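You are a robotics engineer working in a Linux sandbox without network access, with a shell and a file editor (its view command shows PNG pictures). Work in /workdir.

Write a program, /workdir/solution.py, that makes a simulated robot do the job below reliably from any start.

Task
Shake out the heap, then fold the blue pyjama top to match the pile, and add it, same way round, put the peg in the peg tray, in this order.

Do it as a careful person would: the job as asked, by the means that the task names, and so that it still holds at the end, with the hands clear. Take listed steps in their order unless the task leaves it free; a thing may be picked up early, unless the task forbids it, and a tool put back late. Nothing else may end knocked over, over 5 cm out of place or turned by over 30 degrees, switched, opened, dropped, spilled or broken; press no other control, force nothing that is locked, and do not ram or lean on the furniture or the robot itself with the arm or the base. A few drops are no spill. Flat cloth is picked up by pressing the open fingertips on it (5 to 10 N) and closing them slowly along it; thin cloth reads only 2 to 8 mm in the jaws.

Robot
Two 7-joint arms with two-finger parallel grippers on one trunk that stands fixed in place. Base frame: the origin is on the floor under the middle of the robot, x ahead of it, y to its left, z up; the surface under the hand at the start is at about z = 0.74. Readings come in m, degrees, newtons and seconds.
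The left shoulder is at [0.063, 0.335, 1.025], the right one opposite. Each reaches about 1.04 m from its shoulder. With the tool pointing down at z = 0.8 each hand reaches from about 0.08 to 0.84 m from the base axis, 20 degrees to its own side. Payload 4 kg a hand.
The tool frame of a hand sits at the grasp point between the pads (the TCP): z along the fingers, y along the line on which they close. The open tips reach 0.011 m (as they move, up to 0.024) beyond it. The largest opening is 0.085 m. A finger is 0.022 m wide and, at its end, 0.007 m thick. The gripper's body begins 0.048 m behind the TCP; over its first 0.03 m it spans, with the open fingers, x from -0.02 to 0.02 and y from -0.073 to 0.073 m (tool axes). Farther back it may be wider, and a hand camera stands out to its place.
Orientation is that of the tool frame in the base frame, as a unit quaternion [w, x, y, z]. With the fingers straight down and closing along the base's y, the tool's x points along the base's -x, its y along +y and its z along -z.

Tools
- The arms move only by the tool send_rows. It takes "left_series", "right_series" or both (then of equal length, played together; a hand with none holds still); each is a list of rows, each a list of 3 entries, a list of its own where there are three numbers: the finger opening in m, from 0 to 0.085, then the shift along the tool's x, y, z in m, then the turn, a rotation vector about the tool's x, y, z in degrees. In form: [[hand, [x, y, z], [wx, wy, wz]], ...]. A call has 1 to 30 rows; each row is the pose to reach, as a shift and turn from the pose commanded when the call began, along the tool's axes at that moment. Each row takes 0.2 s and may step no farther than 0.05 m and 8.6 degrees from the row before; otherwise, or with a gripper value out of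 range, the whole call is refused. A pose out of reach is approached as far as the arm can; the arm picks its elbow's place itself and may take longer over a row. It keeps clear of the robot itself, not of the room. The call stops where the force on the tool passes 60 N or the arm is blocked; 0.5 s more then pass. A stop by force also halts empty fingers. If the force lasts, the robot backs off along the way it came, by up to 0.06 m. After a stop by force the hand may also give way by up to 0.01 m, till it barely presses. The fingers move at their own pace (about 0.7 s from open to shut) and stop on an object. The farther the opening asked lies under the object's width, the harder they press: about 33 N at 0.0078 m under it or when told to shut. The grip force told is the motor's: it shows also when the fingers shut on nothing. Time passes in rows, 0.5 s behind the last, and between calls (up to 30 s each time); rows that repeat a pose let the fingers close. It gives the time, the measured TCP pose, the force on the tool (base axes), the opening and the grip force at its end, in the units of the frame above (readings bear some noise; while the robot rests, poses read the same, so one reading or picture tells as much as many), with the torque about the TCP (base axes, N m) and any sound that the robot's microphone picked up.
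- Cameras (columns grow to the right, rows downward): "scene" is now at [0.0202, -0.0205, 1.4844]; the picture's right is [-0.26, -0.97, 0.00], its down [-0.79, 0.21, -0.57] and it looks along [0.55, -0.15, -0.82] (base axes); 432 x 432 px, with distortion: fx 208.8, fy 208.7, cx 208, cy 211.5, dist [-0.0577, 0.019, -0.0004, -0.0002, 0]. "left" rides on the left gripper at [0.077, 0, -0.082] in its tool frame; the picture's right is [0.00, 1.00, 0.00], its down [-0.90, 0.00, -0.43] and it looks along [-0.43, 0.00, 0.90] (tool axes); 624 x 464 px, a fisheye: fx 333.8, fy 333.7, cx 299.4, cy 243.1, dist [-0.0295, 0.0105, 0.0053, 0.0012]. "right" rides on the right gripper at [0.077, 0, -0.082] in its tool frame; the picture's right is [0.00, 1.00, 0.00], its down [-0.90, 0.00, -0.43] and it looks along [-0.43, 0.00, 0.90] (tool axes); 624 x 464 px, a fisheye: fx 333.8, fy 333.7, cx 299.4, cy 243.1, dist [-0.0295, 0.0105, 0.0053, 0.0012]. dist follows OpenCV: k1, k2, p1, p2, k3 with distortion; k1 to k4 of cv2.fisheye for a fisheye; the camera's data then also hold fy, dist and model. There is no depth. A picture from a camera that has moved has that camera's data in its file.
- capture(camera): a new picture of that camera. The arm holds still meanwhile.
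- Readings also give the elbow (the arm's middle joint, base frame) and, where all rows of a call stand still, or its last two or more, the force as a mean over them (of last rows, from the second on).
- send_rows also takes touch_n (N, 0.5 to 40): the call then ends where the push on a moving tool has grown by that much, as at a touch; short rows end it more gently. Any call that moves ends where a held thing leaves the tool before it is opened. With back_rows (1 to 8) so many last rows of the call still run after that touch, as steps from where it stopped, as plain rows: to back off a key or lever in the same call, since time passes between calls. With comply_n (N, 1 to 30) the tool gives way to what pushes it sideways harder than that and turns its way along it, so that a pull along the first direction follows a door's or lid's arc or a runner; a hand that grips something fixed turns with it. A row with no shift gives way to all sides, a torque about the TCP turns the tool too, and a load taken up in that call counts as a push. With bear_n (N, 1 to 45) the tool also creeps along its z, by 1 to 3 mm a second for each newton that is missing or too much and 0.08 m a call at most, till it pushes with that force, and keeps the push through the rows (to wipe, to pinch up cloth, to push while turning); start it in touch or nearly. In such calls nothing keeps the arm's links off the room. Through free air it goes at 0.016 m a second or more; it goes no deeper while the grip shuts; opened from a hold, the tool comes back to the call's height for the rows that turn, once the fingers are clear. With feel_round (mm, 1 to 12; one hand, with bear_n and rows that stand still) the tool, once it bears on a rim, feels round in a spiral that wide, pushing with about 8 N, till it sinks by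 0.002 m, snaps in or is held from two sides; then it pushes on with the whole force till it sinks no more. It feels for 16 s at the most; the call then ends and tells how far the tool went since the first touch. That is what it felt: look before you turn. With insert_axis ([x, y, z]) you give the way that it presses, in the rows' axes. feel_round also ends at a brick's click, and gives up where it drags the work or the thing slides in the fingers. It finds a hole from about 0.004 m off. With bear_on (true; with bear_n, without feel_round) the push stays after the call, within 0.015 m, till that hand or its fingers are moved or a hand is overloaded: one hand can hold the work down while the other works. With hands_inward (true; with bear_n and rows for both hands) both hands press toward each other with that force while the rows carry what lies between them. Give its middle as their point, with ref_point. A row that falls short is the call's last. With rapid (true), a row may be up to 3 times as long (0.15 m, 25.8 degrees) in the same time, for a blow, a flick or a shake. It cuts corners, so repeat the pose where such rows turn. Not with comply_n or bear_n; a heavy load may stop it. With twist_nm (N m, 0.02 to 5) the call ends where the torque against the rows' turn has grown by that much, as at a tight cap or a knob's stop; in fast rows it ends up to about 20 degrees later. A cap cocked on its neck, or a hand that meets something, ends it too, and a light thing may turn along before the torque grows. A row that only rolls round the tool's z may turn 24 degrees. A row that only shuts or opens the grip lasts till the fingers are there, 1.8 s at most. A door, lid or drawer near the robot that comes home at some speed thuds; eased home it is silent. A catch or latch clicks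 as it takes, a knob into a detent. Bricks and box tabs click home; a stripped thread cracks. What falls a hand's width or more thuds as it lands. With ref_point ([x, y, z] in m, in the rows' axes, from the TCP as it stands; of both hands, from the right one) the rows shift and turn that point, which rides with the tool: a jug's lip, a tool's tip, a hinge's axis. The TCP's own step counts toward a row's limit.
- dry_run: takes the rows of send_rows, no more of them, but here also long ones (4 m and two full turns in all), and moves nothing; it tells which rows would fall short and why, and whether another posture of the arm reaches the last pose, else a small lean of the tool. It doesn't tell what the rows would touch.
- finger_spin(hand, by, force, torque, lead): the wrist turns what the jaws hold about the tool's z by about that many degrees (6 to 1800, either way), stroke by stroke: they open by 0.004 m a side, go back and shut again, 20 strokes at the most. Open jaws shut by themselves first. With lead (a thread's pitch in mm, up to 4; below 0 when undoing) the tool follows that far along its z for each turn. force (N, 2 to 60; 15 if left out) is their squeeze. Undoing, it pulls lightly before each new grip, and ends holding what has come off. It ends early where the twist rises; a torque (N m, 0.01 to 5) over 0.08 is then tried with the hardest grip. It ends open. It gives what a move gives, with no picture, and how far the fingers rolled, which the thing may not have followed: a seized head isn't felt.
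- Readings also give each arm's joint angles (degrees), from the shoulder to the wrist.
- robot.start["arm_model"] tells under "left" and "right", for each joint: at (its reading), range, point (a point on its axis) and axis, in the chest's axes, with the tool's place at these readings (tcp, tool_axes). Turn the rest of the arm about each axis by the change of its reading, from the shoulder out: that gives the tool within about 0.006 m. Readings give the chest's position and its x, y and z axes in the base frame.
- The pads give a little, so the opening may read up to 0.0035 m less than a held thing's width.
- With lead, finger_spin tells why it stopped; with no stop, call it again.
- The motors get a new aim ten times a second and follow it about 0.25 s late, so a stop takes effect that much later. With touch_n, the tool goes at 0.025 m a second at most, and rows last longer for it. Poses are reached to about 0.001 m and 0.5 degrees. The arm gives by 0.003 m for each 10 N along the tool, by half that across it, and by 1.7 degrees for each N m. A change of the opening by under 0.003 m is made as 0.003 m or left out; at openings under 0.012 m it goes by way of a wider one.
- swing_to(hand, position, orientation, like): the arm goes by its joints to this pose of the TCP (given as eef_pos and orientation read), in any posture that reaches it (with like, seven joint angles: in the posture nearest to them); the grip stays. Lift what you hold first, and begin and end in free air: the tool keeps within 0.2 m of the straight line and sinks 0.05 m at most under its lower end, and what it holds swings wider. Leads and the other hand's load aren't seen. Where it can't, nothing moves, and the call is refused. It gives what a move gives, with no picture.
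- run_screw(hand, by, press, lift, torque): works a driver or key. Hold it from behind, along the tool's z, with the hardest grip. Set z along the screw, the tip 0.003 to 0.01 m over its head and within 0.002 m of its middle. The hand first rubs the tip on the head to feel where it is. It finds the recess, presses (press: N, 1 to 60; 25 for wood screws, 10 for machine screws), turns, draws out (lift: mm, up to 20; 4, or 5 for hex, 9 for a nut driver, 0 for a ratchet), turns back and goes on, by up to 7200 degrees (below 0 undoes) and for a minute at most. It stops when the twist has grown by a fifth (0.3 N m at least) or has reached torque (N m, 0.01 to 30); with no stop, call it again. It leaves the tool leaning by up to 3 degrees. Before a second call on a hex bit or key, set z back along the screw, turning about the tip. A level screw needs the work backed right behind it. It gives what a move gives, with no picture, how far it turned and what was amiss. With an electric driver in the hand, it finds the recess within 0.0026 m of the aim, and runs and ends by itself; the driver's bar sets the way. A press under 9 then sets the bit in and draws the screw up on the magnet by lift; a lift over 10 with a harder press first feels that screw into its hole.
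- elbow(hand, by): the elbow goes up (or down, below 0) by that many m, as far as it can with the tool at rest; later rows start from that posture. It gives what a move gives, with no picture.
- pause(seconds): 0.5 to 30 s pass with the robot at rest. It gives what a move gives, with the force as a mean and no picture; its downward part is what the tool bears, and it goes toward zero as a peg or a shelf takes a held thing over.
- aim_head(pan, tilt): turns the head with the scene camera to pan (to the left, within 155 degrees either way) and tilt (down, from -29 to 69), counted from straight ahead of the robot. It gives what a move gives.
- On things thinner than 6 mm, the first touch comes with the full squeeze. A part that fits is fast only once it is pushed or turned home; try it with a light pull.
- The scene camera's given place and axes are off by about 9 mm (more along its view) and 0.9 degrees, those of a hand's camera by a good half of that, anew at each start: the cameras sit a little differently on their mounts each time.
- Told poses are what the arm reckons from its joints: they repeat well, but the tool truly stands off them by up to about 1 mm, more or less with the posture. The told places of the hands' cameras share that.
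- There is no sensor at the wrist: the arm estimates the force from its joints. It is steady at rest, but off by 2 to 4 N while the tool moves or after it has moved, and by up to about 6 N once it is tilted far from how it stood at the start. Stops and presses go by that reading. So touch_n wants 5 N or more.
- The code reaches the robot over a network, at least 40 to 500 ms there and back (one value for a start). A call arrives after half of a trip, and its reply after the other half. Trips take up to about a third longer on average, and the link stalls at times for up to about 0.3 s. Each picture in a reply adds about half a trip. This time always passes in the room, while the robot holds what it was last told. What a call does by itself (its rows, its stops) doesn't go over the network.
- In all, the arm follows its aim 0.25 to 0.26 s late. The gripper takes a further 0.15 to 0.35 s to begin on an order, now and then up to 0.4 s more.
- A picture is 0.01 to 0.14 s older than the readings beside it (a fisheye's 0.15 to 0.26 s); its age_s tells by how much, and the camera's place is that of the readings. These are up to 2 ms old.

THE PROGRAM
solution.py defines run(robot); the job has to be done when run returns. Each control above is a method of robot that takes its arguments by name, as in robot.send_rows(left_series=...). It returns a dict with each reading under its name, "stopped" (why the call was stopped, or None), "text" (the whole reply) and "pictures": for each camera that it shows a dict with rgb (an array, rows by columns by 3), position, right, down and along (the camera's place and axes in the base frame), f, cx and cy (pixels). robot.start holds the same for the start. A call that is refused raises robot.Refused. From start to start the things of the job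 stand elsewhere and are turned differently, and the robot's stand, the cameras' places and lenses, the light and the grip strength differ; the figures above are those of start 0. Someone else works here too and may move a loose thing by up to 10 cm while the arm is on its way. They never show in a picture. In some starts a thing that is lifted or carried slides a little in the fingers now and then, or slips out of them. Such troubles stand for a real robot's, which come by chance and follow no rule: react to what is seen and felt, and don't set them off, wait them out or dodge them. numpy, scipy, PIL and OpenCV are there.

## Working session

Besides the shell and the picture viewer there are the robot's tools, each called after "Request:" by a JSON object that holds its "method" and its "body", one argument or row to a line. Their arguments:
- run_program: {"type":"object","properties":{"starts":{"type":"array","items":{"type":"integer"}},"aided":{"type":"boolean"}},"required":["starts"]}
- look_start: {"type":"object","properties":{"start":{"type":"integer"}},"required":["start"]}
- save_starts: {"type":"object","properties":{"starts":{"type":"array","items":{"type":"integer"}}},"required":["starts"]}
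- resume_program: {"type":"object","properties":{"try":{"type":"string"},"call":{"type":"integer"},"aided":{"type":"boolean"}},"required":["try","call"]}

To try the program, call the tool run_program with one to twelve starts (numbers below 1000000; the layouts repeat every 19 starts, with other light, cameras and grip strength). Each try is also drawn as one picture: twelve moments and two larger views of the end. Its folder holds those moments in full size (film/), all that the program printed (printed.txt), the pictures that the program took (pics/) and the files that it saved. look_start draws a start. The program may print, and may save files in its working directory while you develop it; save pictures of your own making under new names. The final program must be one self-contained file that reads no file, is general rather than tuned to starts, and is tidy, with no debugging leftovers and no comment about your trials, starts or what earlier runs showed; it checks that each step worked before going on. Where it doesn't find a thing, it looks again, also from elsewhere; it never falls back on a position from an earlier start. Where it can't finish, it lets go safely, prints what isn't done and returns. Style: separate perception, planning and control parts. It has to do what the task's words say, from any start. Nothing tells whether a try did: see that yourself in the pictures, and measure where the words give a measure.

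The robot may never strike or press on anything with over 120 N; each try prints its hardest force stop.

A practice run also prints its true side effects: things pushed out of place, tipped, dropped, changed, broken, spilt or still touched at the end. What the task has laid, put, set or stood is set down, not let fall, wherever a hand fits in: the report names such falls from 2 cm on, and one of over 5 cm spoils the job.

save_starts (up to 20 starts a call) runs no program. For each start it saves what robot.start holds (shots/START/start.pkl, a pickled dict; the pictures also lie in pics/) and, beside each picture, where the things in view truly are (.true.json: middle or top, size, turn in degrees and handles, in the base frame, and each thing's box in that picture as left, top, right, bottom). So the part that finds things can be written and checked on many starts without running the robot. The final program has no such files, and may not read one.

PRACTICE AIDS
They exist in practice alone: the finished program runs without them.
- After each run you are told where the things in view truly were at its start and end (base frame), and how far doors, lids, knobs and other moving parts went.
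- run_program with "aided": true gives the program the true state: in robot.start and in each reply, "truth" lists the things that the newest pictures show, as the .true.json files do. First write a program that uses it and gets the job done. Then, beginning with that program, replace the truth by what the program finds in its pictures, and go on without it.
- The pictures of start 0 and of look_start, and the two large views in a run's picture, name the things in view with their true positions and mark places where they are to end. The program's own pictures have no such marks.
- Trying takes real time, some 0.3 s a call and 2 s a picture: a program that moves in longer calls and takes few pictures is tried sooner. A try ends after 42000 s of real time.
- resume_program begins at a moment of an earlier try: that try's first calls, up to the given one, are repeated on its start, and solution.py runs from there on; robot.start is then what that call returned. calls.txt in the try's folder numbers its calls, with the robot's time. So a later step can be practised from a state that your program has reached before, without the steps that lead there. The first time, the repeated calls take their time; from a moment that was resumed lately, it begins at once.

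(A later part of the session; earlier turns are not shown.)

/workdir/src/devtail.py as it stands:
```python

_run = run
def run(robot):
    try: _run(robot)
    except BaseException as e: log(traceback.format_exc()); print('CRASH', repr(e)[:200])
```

View /workdir/view/a.png

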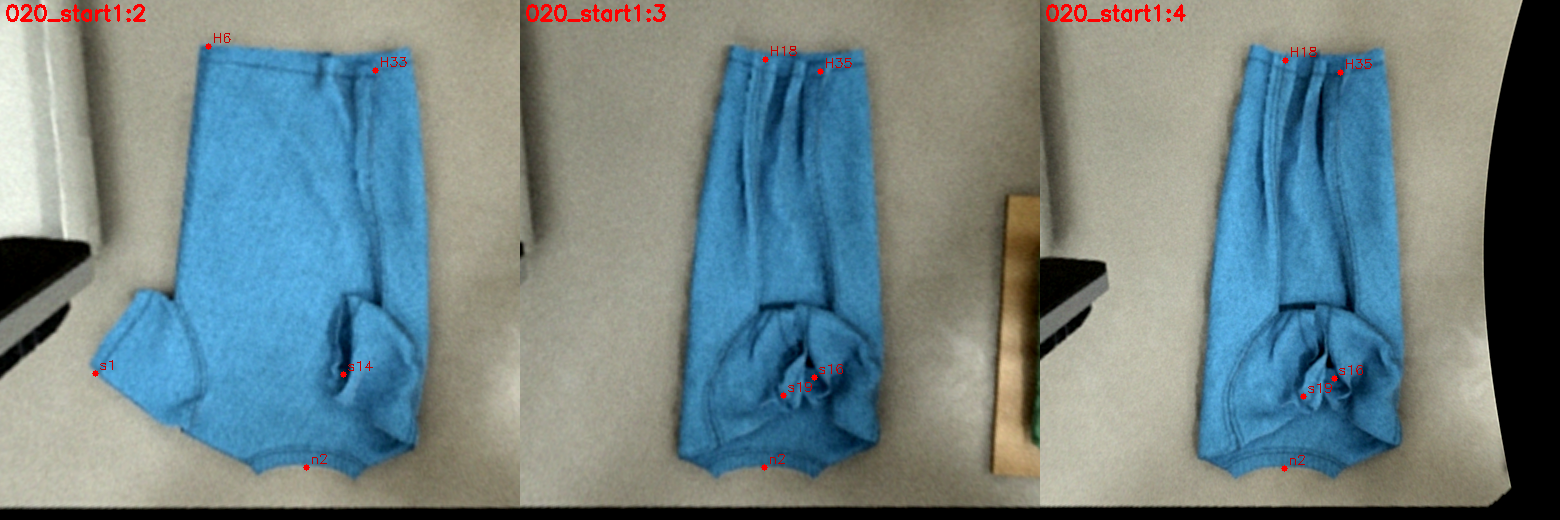

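```bash
cd /workdir && ls -la . src runs && cat build.sh && cat src/a_head.py && cat ed.py
```

```text
.:
total 248
drwxr-xr-x 10 agent agent  4096 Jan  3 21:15 .
drwxr-xr-x 22 root  root   4096 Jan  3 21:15 ..
drwxr-xr-x  2 agent agent  4096 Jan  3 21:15 __pycache__
-rw-r--r--  1 agent agent  1646 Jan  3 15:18 big.py
-rw-r--r--  1 agent agent  1206 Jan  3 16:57 big2.py
-rwxr-xr-x  1 agent agent   247 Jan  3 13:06 build.sh
-rw-r--r--  1 agent agent   606 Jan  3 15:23 data.py
-rw-r--r--  1 agent agent   372 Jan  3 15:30 ed.py
-rwxr-xr-x  1 agent agent   255 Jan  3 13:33 ev.sh
-rw-r--r--  1 agent agent   840 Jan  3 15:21 flat.py
-rw-r--r--  1 agent agent  1558 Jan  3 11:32 geo.py
-rw-r--r--  1 agent agent  2203 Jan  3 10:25 kin.py
-rwxr-xr-x  1 agent agent   250 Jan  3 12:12 lg.sh
-rw-r--r--  1 agent agent  2977 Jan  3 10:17 lib0.py
-rw-r--r--  1 agent agent  1348 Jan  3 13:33 looks.py
-rw-r--r--  1 agent agent  3000 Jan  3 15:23 m1.py
-rw-r--r--  1 agent agent  1106 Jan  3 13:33 m1.txt
-rw-r--r--  1 agent agent  1008 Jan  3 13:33 m2.txt
-rw-r--r--  1 agent agent  1542 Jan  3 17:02 mkexp.py
-rw-r--r--  1 agent agent  5665 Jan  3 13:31 mock.py
-rw-r--r--  1 agent agent   567 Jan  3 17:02 mock2.py
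drwxr-xr-x  3 agent agent  4096 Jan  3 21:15 old
drwxr-xr-x  2 agent agent  4096 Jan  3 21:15 pics
drwxr-xr-x 42 agent agent  4096 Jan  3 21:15 runs
-rw-r--r--  1 agent agent   620 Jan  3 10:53 sheet.py
drwxr-xr-x 21 agent agent  4096 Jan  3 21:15 shots
-rw-r--r--  1 agent agent 91116 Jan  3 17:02 solution.py
drwxr-xr-x  2 agent agent  4096 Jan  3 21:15 src
drwxr-xr-x  3 agent agent  4096 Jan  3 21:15 start0
-rw-r--r--  1 agent agent   854 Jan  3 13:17 sv.py
-rw-r--r--  1 agent agent  1191 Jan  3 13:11 t1.py
-rw-r--r--  1 agent agent  2647 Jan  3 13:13 t2.py
-rw-r--r--  1 agent agent   158 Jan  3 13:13 t3.py
-rw-r--r--  1 agent agent  1074 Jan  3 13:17 t4.py
-rw-r--r--  1 agent agent  1659 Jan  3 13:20 t5.py
-rw-r--r--  1 agent agent  1021 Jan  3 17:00 t6.py
-rw-r--r--  1 agent agent  1153 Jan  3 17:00 t7.py
drwxr-xr-x  2 agent agent  4096 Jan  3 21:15 view
-rw-r--r--  1 agent agent   890 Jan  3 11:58 zoom.py

runs:
total 168
drwxr-xr-x 42 agent agent 4096 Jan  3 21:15 .
drwxr-xr-x 10 agent agent 4096 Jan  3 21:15 ..
drwxr-xr-x  2 agent agent 4096 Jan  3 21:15 003_start0
drwxr-xr-x  2 agent agent 4096 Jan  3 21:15 004_start0
drwxr-xr-x  2 agent agent 4096 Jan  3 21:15 004_start1
drwxr-xr-x  2 agent agent 4096 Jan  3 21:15 004_start4
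drwxr-xr-x  2 agent agent 4096 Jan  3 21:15 005_start1
drwxr-xr-x  2 agent agent 4096 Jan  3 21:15 006_start0
drwxr-xr-x  2 agent agent 4096 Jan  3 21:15 006_start1
drwxr-xr-x  2 agent agent 4096 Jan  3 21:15 006_start13
drwxr-xr-x  2 agent agent 4096 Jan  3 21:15 006_start17
drwxr-xr-x  2 agent agent 4096 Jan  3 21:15 006_start5
drwxr-xr-x  2 agent agent 4096 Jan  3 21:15 006_start7
drwxr-xr-x  2 agent agent 4096 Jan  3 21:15 007_start0
drwxr-xr-x  2 agent agent 4096 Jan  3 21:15 008_start5
drwxr-xr-x  2 agent agent 4096 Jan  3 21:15 009_start0
drwxr-xr-x  2 agent agent 4096 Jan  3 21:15 010_start0
drwxr-xr-x  2 agent agent 4096 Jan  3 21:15 011_start0
drwxr-xr-x  2 agent agent 4096 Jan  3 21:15 012_start0
drwxr-xr-x  2 agent agent 4096 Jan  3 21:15 013_start0
drwxr-xr-x  2 agent agent 4096 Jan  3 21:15 015_start15
drwxr-xr-x  2 agent agent 4096 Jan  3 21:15 016_start0
drwxr-xr-x  2 agent agent 4096 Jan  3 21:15 016_start1
drwxr-xr-x  2 agent agent 4096 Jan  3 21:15 016_start11
drwxr-xr-x  2 agent agent 4096 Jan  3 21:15 016_start17
drwxr-xr-x  2 agent agent 4096 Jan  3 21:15 016_start18
drwxr-xr-x  2 agent agent 4096 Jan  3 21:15 016_start4
drwxr-xr-x  2 agent agent 4096 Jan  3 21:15 016_start6
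drwxr-xr-x  2 agent agent 4096 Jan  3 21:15 016_start9
drwxr-xr-x  2 agent agent 4096 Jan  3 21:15 017_start1
drwxr-xr-x  2 agent agent 4096 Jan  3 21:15 017_start11
drwxr-xr-x  2 agent agent 4096 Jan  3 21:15 017_start17
drwxr-xr-x  2 agent agent 4096 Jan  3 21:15 017_start19
drwxr-xr-x  2 agent agent 4096 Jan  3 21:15 017_start23
drwxr-xr-x  2 agent agent 4096 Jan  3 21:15 017_start28
drwxr-xr-x  2 agent agent 4096 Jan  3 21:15 017_start37
drwxr-xr-x  2 agent agent 4096 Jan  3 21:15 017_start6
drwxr-xr-x  2 agent agent 4096 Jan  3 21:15 018_start0
drwxr-xr-x  2 agent agent 4096 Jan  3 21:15 019_start1
drwxr-xr-x  2 agent agent 4096 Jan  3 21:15 019_start4
drwxr-xr-x  2 agent agent 4096 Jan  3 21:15 019_start5
drwxr-xr-x  2 agent agent 4096 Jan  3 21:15 020_start1

src:
total 120
drwxr-xr-x  2 agent agent  4096 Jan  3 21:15 .
drwxr-xr-x 10 agent agent  4096 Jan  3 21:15 ..
-rw-r--r--  1 agent agent  2809 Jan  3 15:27 a_head.py
-rw-r--r--  1 agent agent 15702 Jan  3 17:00 b_perception.py
-rw-r--r--  1 agent agent 21705 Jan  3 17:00 c_planning.py
-rw-r--r--  1 agent agent  9982 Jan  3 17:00 d_control.py
-rw-r--r--  1 agent agent  5012 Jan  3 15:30 devlog.py
-rw-r--r--  1 agent agent   139 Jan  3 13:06 devtail.py
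-rw-r--r--  1 agent agent 11810 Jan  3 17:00 e_task.py
-rw-r--r--  1 agent agent  1665 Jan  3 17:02 exp1.py
-rw-r--r--  1 agent agent 22292 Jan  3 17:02 exproom.py
-rw-r--r--  1 agent agent   724 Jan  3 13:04 run_survey.py
#!/bin/bash
# build.sh [final | dev [runfile]]
cd /workdir
if [ "$1" = final ]; then cat src/[a-f]_*.py > solution.py
else cat src/[a-f]_*.py src/devlog.py $2 src/devtail.py > solution.py; fi
python3 -m py_compile solution.py && wc -l solution.py
"""Shake out the blue pyjama top, fold it, add it to the pile, then put the peg in its tray.

The top is lifted, shaken and dragged out on the table until its hem shows. Held by the hem it is
laid flat on its front, collar toward the robot. Both sides are folded in and the hem is folded up
to the collar. Carrying the packet by its fold turns it over, so it reaches the pile front up.

Lengths are in m, angles in degrees; a height is counted from the table top.
"""
from collections import namedtuple
from contextlib import suppress
from itertools import product

import cv2
import numpy as np
from scipy import ndimage, optimize
from scipy.spatial import cKDTree
from scipy.spatial.transform import Rotation

HANDS = ('left', 'right')
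SIDE = {'left': 1, 'right': -1}
TABLE_Z = 0.74
UP = np.array([0.0, 0.0, 1.0])
OPEN = 0.085
TIP = 0.024                                # the nearly shut fingertips reach this far beyond the TCP
CAMERA = np.array([0.077, 0.0, -0.082])    # a hand camera's place in the tool frame

# The cut of half a pyjama top lying flat: u runs from the hem to the collar, w across.
CORNERS = {'hem': (0.0, 0.155), 'cuff': (0.325, 0.24), 'shoulder': (0.395, 0.138)}
CUT = {'hem': [(0.0, 0.0), CORNERS['hem']],
       'side': [CORNERS['hem'], (0.1, 0.159), (0.26, 0.161)],
       'armpit': [(0.265, 0.161), (0.25, 0.19)],
       'cuff': [(0.25, 0.19), CORNERS['cuff']],
       'sleeve': [CORNERS['cuff'], CORNERS['shoulder']],
       'shoulder': [CORNERS['shoulder'], (0.443, 0.055)],
       'collar': [(0.443, 0.055), (0.432, 0.028), (0.43, 0.0)]}


class Failed(Exception):
    """A step did not work; the text says what went wrong."""


def unit(degrees):
    return np.array([np.cos(np.radians(degrees)), np.sin(np.radians(degrees))])


def heading(vector):
    return np.degrees(np.arctan2(vector[1], vector[0]))


def wrapped(degrees, period=360):
    return (degrees + period / 2) % period - period / 2


def length(vectors):
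    return np.linalg.norm(vectors, axis=-1)


def above(xy, height):
    return np.r_[xy, TABLE_Z + height]


def spaced(line, step):
    """Points at even steps along a polyline."""
    line = np.asarray(line, float)
    way = np.r_[0, np.cumsum(length(np.diff(line, axis=0)))]
    stops = np.linspace(0, way[-1], int(way[-1] / step) + 1)
    return np.stack([np.interp(stops, way, column) for column in line.T], 1)


class Frame:
    """An origin on the table with axes u and w; u points along angle, w to the left of it."""

    def __init__(self, x, y, angle):
        self.origin, self.angle = np.array([x, y]), angle
        self.axes = np.array([unit(angle), unit(angle + 90)])

    def world(self, uw):
        return self.origin + np.asarray(uw) @ self.axes

    def local(self, xy):
        return (np.asarray(xy) - self.origin) @ self.axes.T


def sub(f, a, b):
    s = open(f).read(); assert s.count(a) == 1, (f, a[:50], s.count(a)); open(f, 'w').write(s.replace(a, b))
def between(f, a, z, b):
    s = open(f).read(); i = s.index(a); j = s.index(z, i); open(f, 'w').write(s[:i] + b + s[j:])
A, B, C, D, E, V = ['src/' + n + '.py' for n in ('a_head', 'b_perception', 'c_planning', 'd_control', 'e_task', 'devlog')]
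```

```bash
cd /workdir && cat src/b_*.py
```

```text
# ------------------------------------------------------------------------------------ perception

CELL, GRID, CORNER = 0.002, (500, 750), np.array([1.05, 0.7])
GRID_XY = CORNER - np.indices(GRID).transpose(1, 2, 0) * CELL

# What a thing looks like: a test on its red and blue (see View), its least and largest area, its outline's height.
Looks = namedtuple('Looks', 'test least most height')
LOOKS = {'top': Looks(lambda red, blue: (blue - red > 0.42) & (blue > -0.28 * red), 0.006, 0.3, 0.004),
         'pile': Looks(lambda red, blue: (blue < -0.2) & (red < -0.3 * blue) & (red > -0.3), 0.006, 0.1, 0.04),
         'peg': Looks(lambda red, blue: (red > 0.35) & (blue > -0.2), 0.0002, 0.003, 0.012),
         'tray': Looks(lambda red, blue: (red < -0.6) & (np.abs(blue) < -0.28 * red), 0.002, 0.03, 0.03),
         'print': Looks(lambda red, blue: (blue < -0.12) & (red < 0.05), 0.0001, 0.005, 0.004)}

Pile = namedtuple('Pile', 'frame size height patch')    # u points to the collar


def sample(grid, xy):
    """Values of a table map at points of the base frame."""
    cells = np.moveaxis((CORNER - np.asarray(xy)) / CELL, -1, 0)
    values = ndimage.map_coordinates(grid.astype(np.float32, copy=False), cells.reshape(2, -1), order=1, mode='nearest')
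    return values.reshape(cells.shape[1:])


def distance_to(mask):
    return cv2.distanceTransform((~mask).astype(np.uint8), cv2.DIST_L2, cv2.DIST_MASK_PRECISE).clip(0, 1000) * CELL


def project(camera, points):
    """Pixels at which a fisheye camera shows points."""
    x, y, z = np.moveaxis((points - camera['position']) @ camera['axes'].T, -1, 0)
    radius = np.hypot(x, y) + 1e-9
    angle = np.arctan2(radius, z)
    scale = angle * (1 + sum(k * angle ** (2 * n + 2) for n, k in enumerate(camera['dist']))) / radius
    return np.stack([camera['f'] * x * scale + camera['cx'], camera['fy'] * y * scale + camera['cy']], -1)


def clear_pixels(camera, position, rotation, opening):
    """The part of a hand camera's picture that the lens covers and the gripper leaves free."""
    clear = np.zeros(camera['rgb'].shape[:2], np.uint8)
    cv2.circle(clear, (round(camera['cx']), round(camera['cy'])), round(camera['f']), 1, -1)
    clear[:3] = clear[-3:] = clear[:, :3] = clear[:, -3:] = 0
    finger = (-0.016, 0.016), (opening / 2 - 0.006, opening / 2 + 0.014), (-0.035, 0.028 - 0.14 * opening)
    linkage = (-0.02, 0.022), (opening / 4, 0.08), (-0.06, -0.018)
    body = (-0.03, 0.03), (0.0, 0.04), (-0.07, -0.04)
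    for (xs, ys, zs), side in product((finger, linkage, body), (1, -1)):
        pixels = project(camera, position + rotation.apply(list(product(xs, side * np.linspace(*ys, 4), zs))))
        cv2.fillConvexPoly(clear, cv2.convexHull(pixels.astype(np.int32)), 0)
    return clear


def remounted(camera, error):
    """The camera's data with a shift and a turn along its own axes put right."""
    return {**camera, 'position': camera['position'] + error[:3] @ camera['axes'],
            'axes': Rotation.from_rotvec(error[3:]).as_matrix() @ camera['axes']}


class View:
    """A picture redrawn as a map of the level plane at a height."""

    def __init__(self, camera, height):
        self.camera, self.height = camera, height
        pixels = project(camera, np.dstack([GRID_XY, np.full(GRID, TABLE_Z + height)])).astype(np.float32)
        self.rgb = cv2.remap(camera['rgb'], pixels, None, cv2.INTER_LINEAR)
        self.seen = cv2.remap(camera['clear'], pixels, None, cv2.INTER_NEAREST) > 0
        red, green, blue = np.log(cv2.GaussianBlur(self.rgb.astype(np.float32), (0, 0), 0.8) + 4).transpose(2, 0, 1)
        red, blue = red - green, blue - green
        table = self.seen & (np.abs(red - 0.07) < 0.2) & (np.abs(blue + 0.1) < 0.22)
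        table &= length(GRID_XY - camera['position'][:2]) < 0.45
        if table.sum() < 500:
            raise Failed('the camera does not show the table')
        table &= green >= np.percentile(green[table], 60)
        # Brightness and colour as log ratios to the table top, which cancels the light's cast.
        self.light, self.red, self.blue = (c - np.median(c[table]) for c in (green, red, blue))

    def colour(self, name):
        mask = LOOKS[name].test(self.red, self.blue) & self.seen & (self.light > -2.3)
        gap = 9 if name == 'peg' else 3    # the peg's spring parts its colour in two
        return cv2.morphologyEx(cv2.medianBlur(mask.astype(np.uint8), 3), cv2.MORPH_CLOSE, np.ones((gap, gap))) > 0

    def find(self, name):
        """The largest patch that looks like the thing, or None."""
        contours = cv2.findContours(self.colour(name).astype(np.uint8), cv2.RETR_EXTERNAL, cv2.CHAIN_APPROX_NONE)[0]
        contours = [c for c in contours if LOOKS[name].least < cv2.contourArea(c) * CELL ** 2 < LOOKS[name].most]
        return Patch(self, max(contours, key=cv2.contourArea)) if contours else None

    def still_shows(self, name, patch):
        """Whether a thing lies where an earlier view had it, as far as this view reaches."""
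        now = self.colour(name)
        return now.sum() > 0.2 * len(patch.points) and (patch.distance[now] < 0.007).mean() > 0.9

    def table_edge(self):
        """Points along the near edge of the table; none if it does not show."""
        usable = distance_to(~self.seen) > 0.01
        drop = -np.gradient(cv2.GaussianBlur(np.exp(self.light), (0, 0), 1.5), axis=0) * usable
        share = (ndimage.maximum_filter1d(drop, 7, axis=0) > 0.03).sum(1) / np.maximum(usable.sum(1), 120)
        if share[:-16].max() < 0.7:
            return np.zeros((0, 2))
        first = np.argmax(share > 0.7)
        band = drop[first:first + 14]
        columns = np.flatnonzero(band.max(0) > 0.03)
        rows = first + band.argmax(0)[columns]
        before, peak, after = (drop[rows + k, columns] for k in (-1, 0, 1))
        rows = rows + np.clip(0.5 * (before - after) / (before - 2 * peak + after - 1e-9), -1, 1)
        points = CORNER - np.c_[rows, columns] * CELL
        return points[np.abs(points[:, 0] - np.median(points[:, 0])) < 0.004]

    def sharp_outlines(self):
        """Where things with long, crisp outlines stand; shadows are softer."""
        slope = np.hypot(*np.gradient(cv2.GaussianBlur(self.light, (0, 0), 1.0)))
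        crisp = slope - cv2.GaussianBlur(slope, (0, 0), 4) > 0.012
        labels, _ = ndimage.label(crisp & (distance_to(~self.seen) > 0.01), np.ones((3, 3)))
        return (np.bincount(labels.ravel())[labels] > 80) & (labels > 0)


class Patch:
    """The area that one thing covers in a view. Its outline runs anticlockwise in steps of CELL."""

    def __init__(self, view, contour):
        self.view = view
        self.mask = cv2.drawContours(np.zeros(GRID, np.uint8), [contour], -1, 1, -1) > 0
        line = ndimage.gaussian_filter1d(CORNER - contour[:, 0, ::-1] * CELL, 1.2, axis=0, mode='wrap')
        self.outline = spaced(np.vstack([line, line[:1]]), CELL)[:-1]
        self.points = GRID_XY[self.mask]
        self.middle = self.points.mean(0)
        self.area = len(self.points) * CELL ** 2
        self.distance = distance_to(self.mask) - distance_to(~self.mask)
        self.cut_off = GRID_XY[~view.seen & (self.distance < 0.005)]
        self.whole = not len(self.cut_off)

    def better_viewpoint(self):
        """The middle of the patch, reckoning with more of it where the view cuts it off."""
        middle = (self.outline.min(0) + self.outline.max(0)) / 2
        return middle if self.whole else middle + 0.04 * unit(heading(self.cut_off.mean(0) - middle))

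    def rectangle(self, angle=None):
        """Frame and size of the smallest rectangle round the patch; u lies nearest to angle, or along the long side."""
        middle, size, turned = cv2.minAreaRect(self.outline.astype(np.float32))
        angle = turned + 90 * (size[1] > size[0]) if angle is None else angle + wrapped(turned - angle, 90)
        frame = Frame(*middle, angle)
        return frame, np.ptp(frame.local(self.outline), axis=0) + CELL

    def span(self, frame, axis, at):
        """Least and greatest other coordinate of the patch where its u (axis 0) or w (axis 1) has a value."""
        local = frame.local(self.points)
        across = local[np.abs(local[:, axis] - at) < 0.007, 1 - axis]
        if not len(across):
            raise Failed('the top does not lie as it should')
        return np.array([across.min(), across.max()])

    def inside(self, xy, radius):
        """Middle of the part of the patch that lies round a point of its outline."""
        return self.points[length(self.points - xy) < radius].mean(0)

    def tips(self, widest):
        """Indices of the outline's outward corners that are sharper than widest."""
        back, ahead = (np.roll(self.outline, k, 0) - self.outline for k in (15, -15))
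        angles = ndimage.gaussian_filter1d((heading(back.T) - heading(ahead.T)) % 360, 1, mode='wrap')
        return np.flatnonzero((angles == ndimage.minimum_filter1d(angles, 17, mode='wrap')) & (angles < widest))

    def stitched(self):
        """For each point of the outline, whether a dark line of stitches runs just inside it."""
        inward = unit(heading((np.roll(self.outline, -6, 0) - np.roll(self.outline, 6, 0)).T) + 90).T
        light = sample(self.view.light, self.outline[:, None] + inward[:, None] * np.arange(0.005, 0.028, 0.001)[:, None])
        light = ndimage.uniform_filter1d(light, 15, axis=0, mode='wrap')
        return (np.minimum(light[:, :-10], light[:, 10:]) - light[:, 5:-5]).max(1) > 0.03

    def shows_print(self):
        """Whether the yellow moon on the top's front shows."""
        within = distance_to(self.distance > 0.04) > 0.043
        return (self.view.colour('print') & within).sum() * CELL ** 2 > LOOKS['print'].least


def mount_error(cameras, name):
    """How a hand camera truly sits on its mount.

    All pictures must agree on the table's edge, and the last two, taken from one point half a turn
    apart, also on the middle of a thing.
    """
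    def seen_anew(camera, error, xy, height):
        rays = (np.c_[xy, np.full(len(xy), TABLE_Z + height)] - camera['position']) @ camera['axes'].T
        camera = remounted(camera, error)
        rays = rays @ camera['axes']
        return (camera['position'] + rays * (TABLE_Z + height - camera['position'][2]) / rays[:, 2:])[:, :2]

    def misfits(error):
        parts = [error / [0.005, 0.005, 0.01, 0.007, 0.007, 0.005]]
        if edges:
            x = np.concatenate([seen_anew(camera, error, points, 0)[:, 0] for camera, points in edges])
            parts.append((x - x.mean()) / 0.002)
        if all(patch and patch.whole for patch in pair):
            first, second = (seen_anew(p.view.camera, error, p.middle[None], p.view.height)[0] for p in pair)
            parts.append((first - second) / 0.0005)
        return np.concatenate(parts)

    edges = [(camera, View(camera, 0).table_edge()) for camera in cameras]
    edges = [(camera, points[::len(points) // 12]) for camera, points in edges if len(points) > 50]
    pair = [View(camera, LOOKS[name].height).find(name) for camera in cameras[-2:]]
    return optimize.least_squares(misfits, np.zeros(6), x_scale=0.01, loss='soft_l1').x


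def outline_height(first, second):
    """The height at which two views from different places agree on the middle of a thing."""
    slopes = [(p.view.camera['position'][:2] - p.middle) / (p.view.camera['position'][2] - TABLE_Z - p.view.height)
              for p in (first, second)]
    closing = slopes[0] - slopes[1]
    return first.view.height + (second.middle - first.middle) @ closing / (closing @ closing)


def read_pile(patch):
    """The pile's rectangle; its collar is at the end with the darker seams."""
    frame, size = patch.rectangle()
    seams = np.abs(patch.view.light - cv2.GaussianBlur(patch.view.light, (0, 0), 3))
    spots = np.array(list(product(np.linspace(0.2, 0.38, 20), np.linspace(-0.25, 0.25, 30)))) * size
    ahead, behind = (sample(seams, frame.world(spots * end)).mean() for end in (1, -1))
    frame = Frame(*frame.origin, wrapped(frame.angle + 180 * (behind > ahead)))
    return Pile(frame, size, patch.view.height + 0.01, patch)


class Lie:
    """How the top lies: its cut is put over it where most of their outlines, and the stitches along them, agree."""

    def __init__(self, top):
        self.top = top
        cut, along, seams = [], [], []
        for (name, line), side in product(CUT.items(), (1, -1)):
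            points = spaced(line, 0.009) @ (1, 1j * side)    # points and turns of the plane as complex numbers
            cut += list((points[1:] + points[:-1]) / 2)
            along += list(-side * np.diff(points) / abs(np.diff(points)))
            seams += [name in ('hem', 'cuff', 'collar')] * (len(points) - 1)
        cut, along, seams = np.array(cut), np.array(along), np.array(seams)
        outline = top.outline @ (1, 1j)
        ahead = np.exp(1j * np.angle(np.roll(outline, -5) - np.roll(outline, 5)))
        turns = ahead[::7, None] / along[::2]
        origins, turns = (outline[::7, None] - turns * cut[::2]).reshape(-1, 1), turns.reshape(-1, 1)

        gaps, near = self.nearest(outline, origins + turns * cut)
        agreement = np.exp(-(gaps / 0.012) ** 2) * np.maximum(0, (turns * along / ahead[near]).real) ** 4
        agreement *= np.where(top.stitched()[near], np.where(seams, 2, 0.3), np.where(seams, 0.5, 1))
        local = (outline[::7] - origins) / turns
        gaps, near = self.nearest(cut, local)
        beyond = np.clip(gaps / 0.04 - 0.4, 0, 1) * (((local - cut[near]) / along[near]).imag < 0)
        best = np.argmax(agreement.sum(1) - 1.5 * beyond.sum(1))
        self.frame = Frame(origins[best, 0].real, origins[best, 0].imag, np.degrees(np.angle(turns[best, 0])))

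    @staticmethod
    def nearest(points, queries):
        return cKDTree(np.c_[points.real, points.imag]).query(np.stack([queries.real, queries.imag], -1))

    def corner(self, name, side):
        """The outline's point nearest to where a corner of the cut belongs, and how far from there it is."""
        gaps = length(self.top.outline - self.frame.world(np.multiply(CORNERS[name], (1, side))))
        return self.top.outline[gaps.argmin()], gaps.min()

    def shows(self, name, side, within):
        """The share of an edge of the cut that lies on the outline."""
        return (np.abs(sample(self.top.distance, self.frame.world(spaced(CUT[name], 0.01) * (1, side)))) < within).mean()


def fit_body(top, guess, folded=0):
    """Fit the cut closely, but for the sleeves and a side that is folded in. Gives its frame and how well its worst part fits."""
    lines = CUT['hem'], CUT['side'], CUT['shoulder'] + CUT['collar']
    parts = [spaced(line, 0.01) * (1, side) for line in lines for side in (1, -1)]
    parts = [part[part[:, 1] * folded < 0.07] for part in parts]
    points = np.vstack(parts)
    pose = optimize.least_squares(lambda pose: sample(top.distance, Frame(*pose).world(points)), [*guess.origin, guess.angle],
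                                  jac='3-point', diff_step=1e-3, loss='soft_l1', f_scale=0.005, x_scale=[1, 1, 300]).x
    frame = Frame(*pose)
    return frame, min((np.abs(sample(top.distance, frame.world(part))) < 0.015).mean() for part in parts if len(part))


def outer_tips(top):
    """Corners of the outline, those that stick out most first."""
    tips = top.outline[top.tips(120)]
    return sorted(tips if len(tips) else top.outline, key=lambda tip: -length(tip - top.middle))


def is_neat(top, angle, pile):
    """Whether a packet is square and of the pile's size."""
    size = top.rectangle(angle)[1]
    return np.abs(size - pile.size).max() < 0.027 and top.area > 0.82 * size.prod()
```

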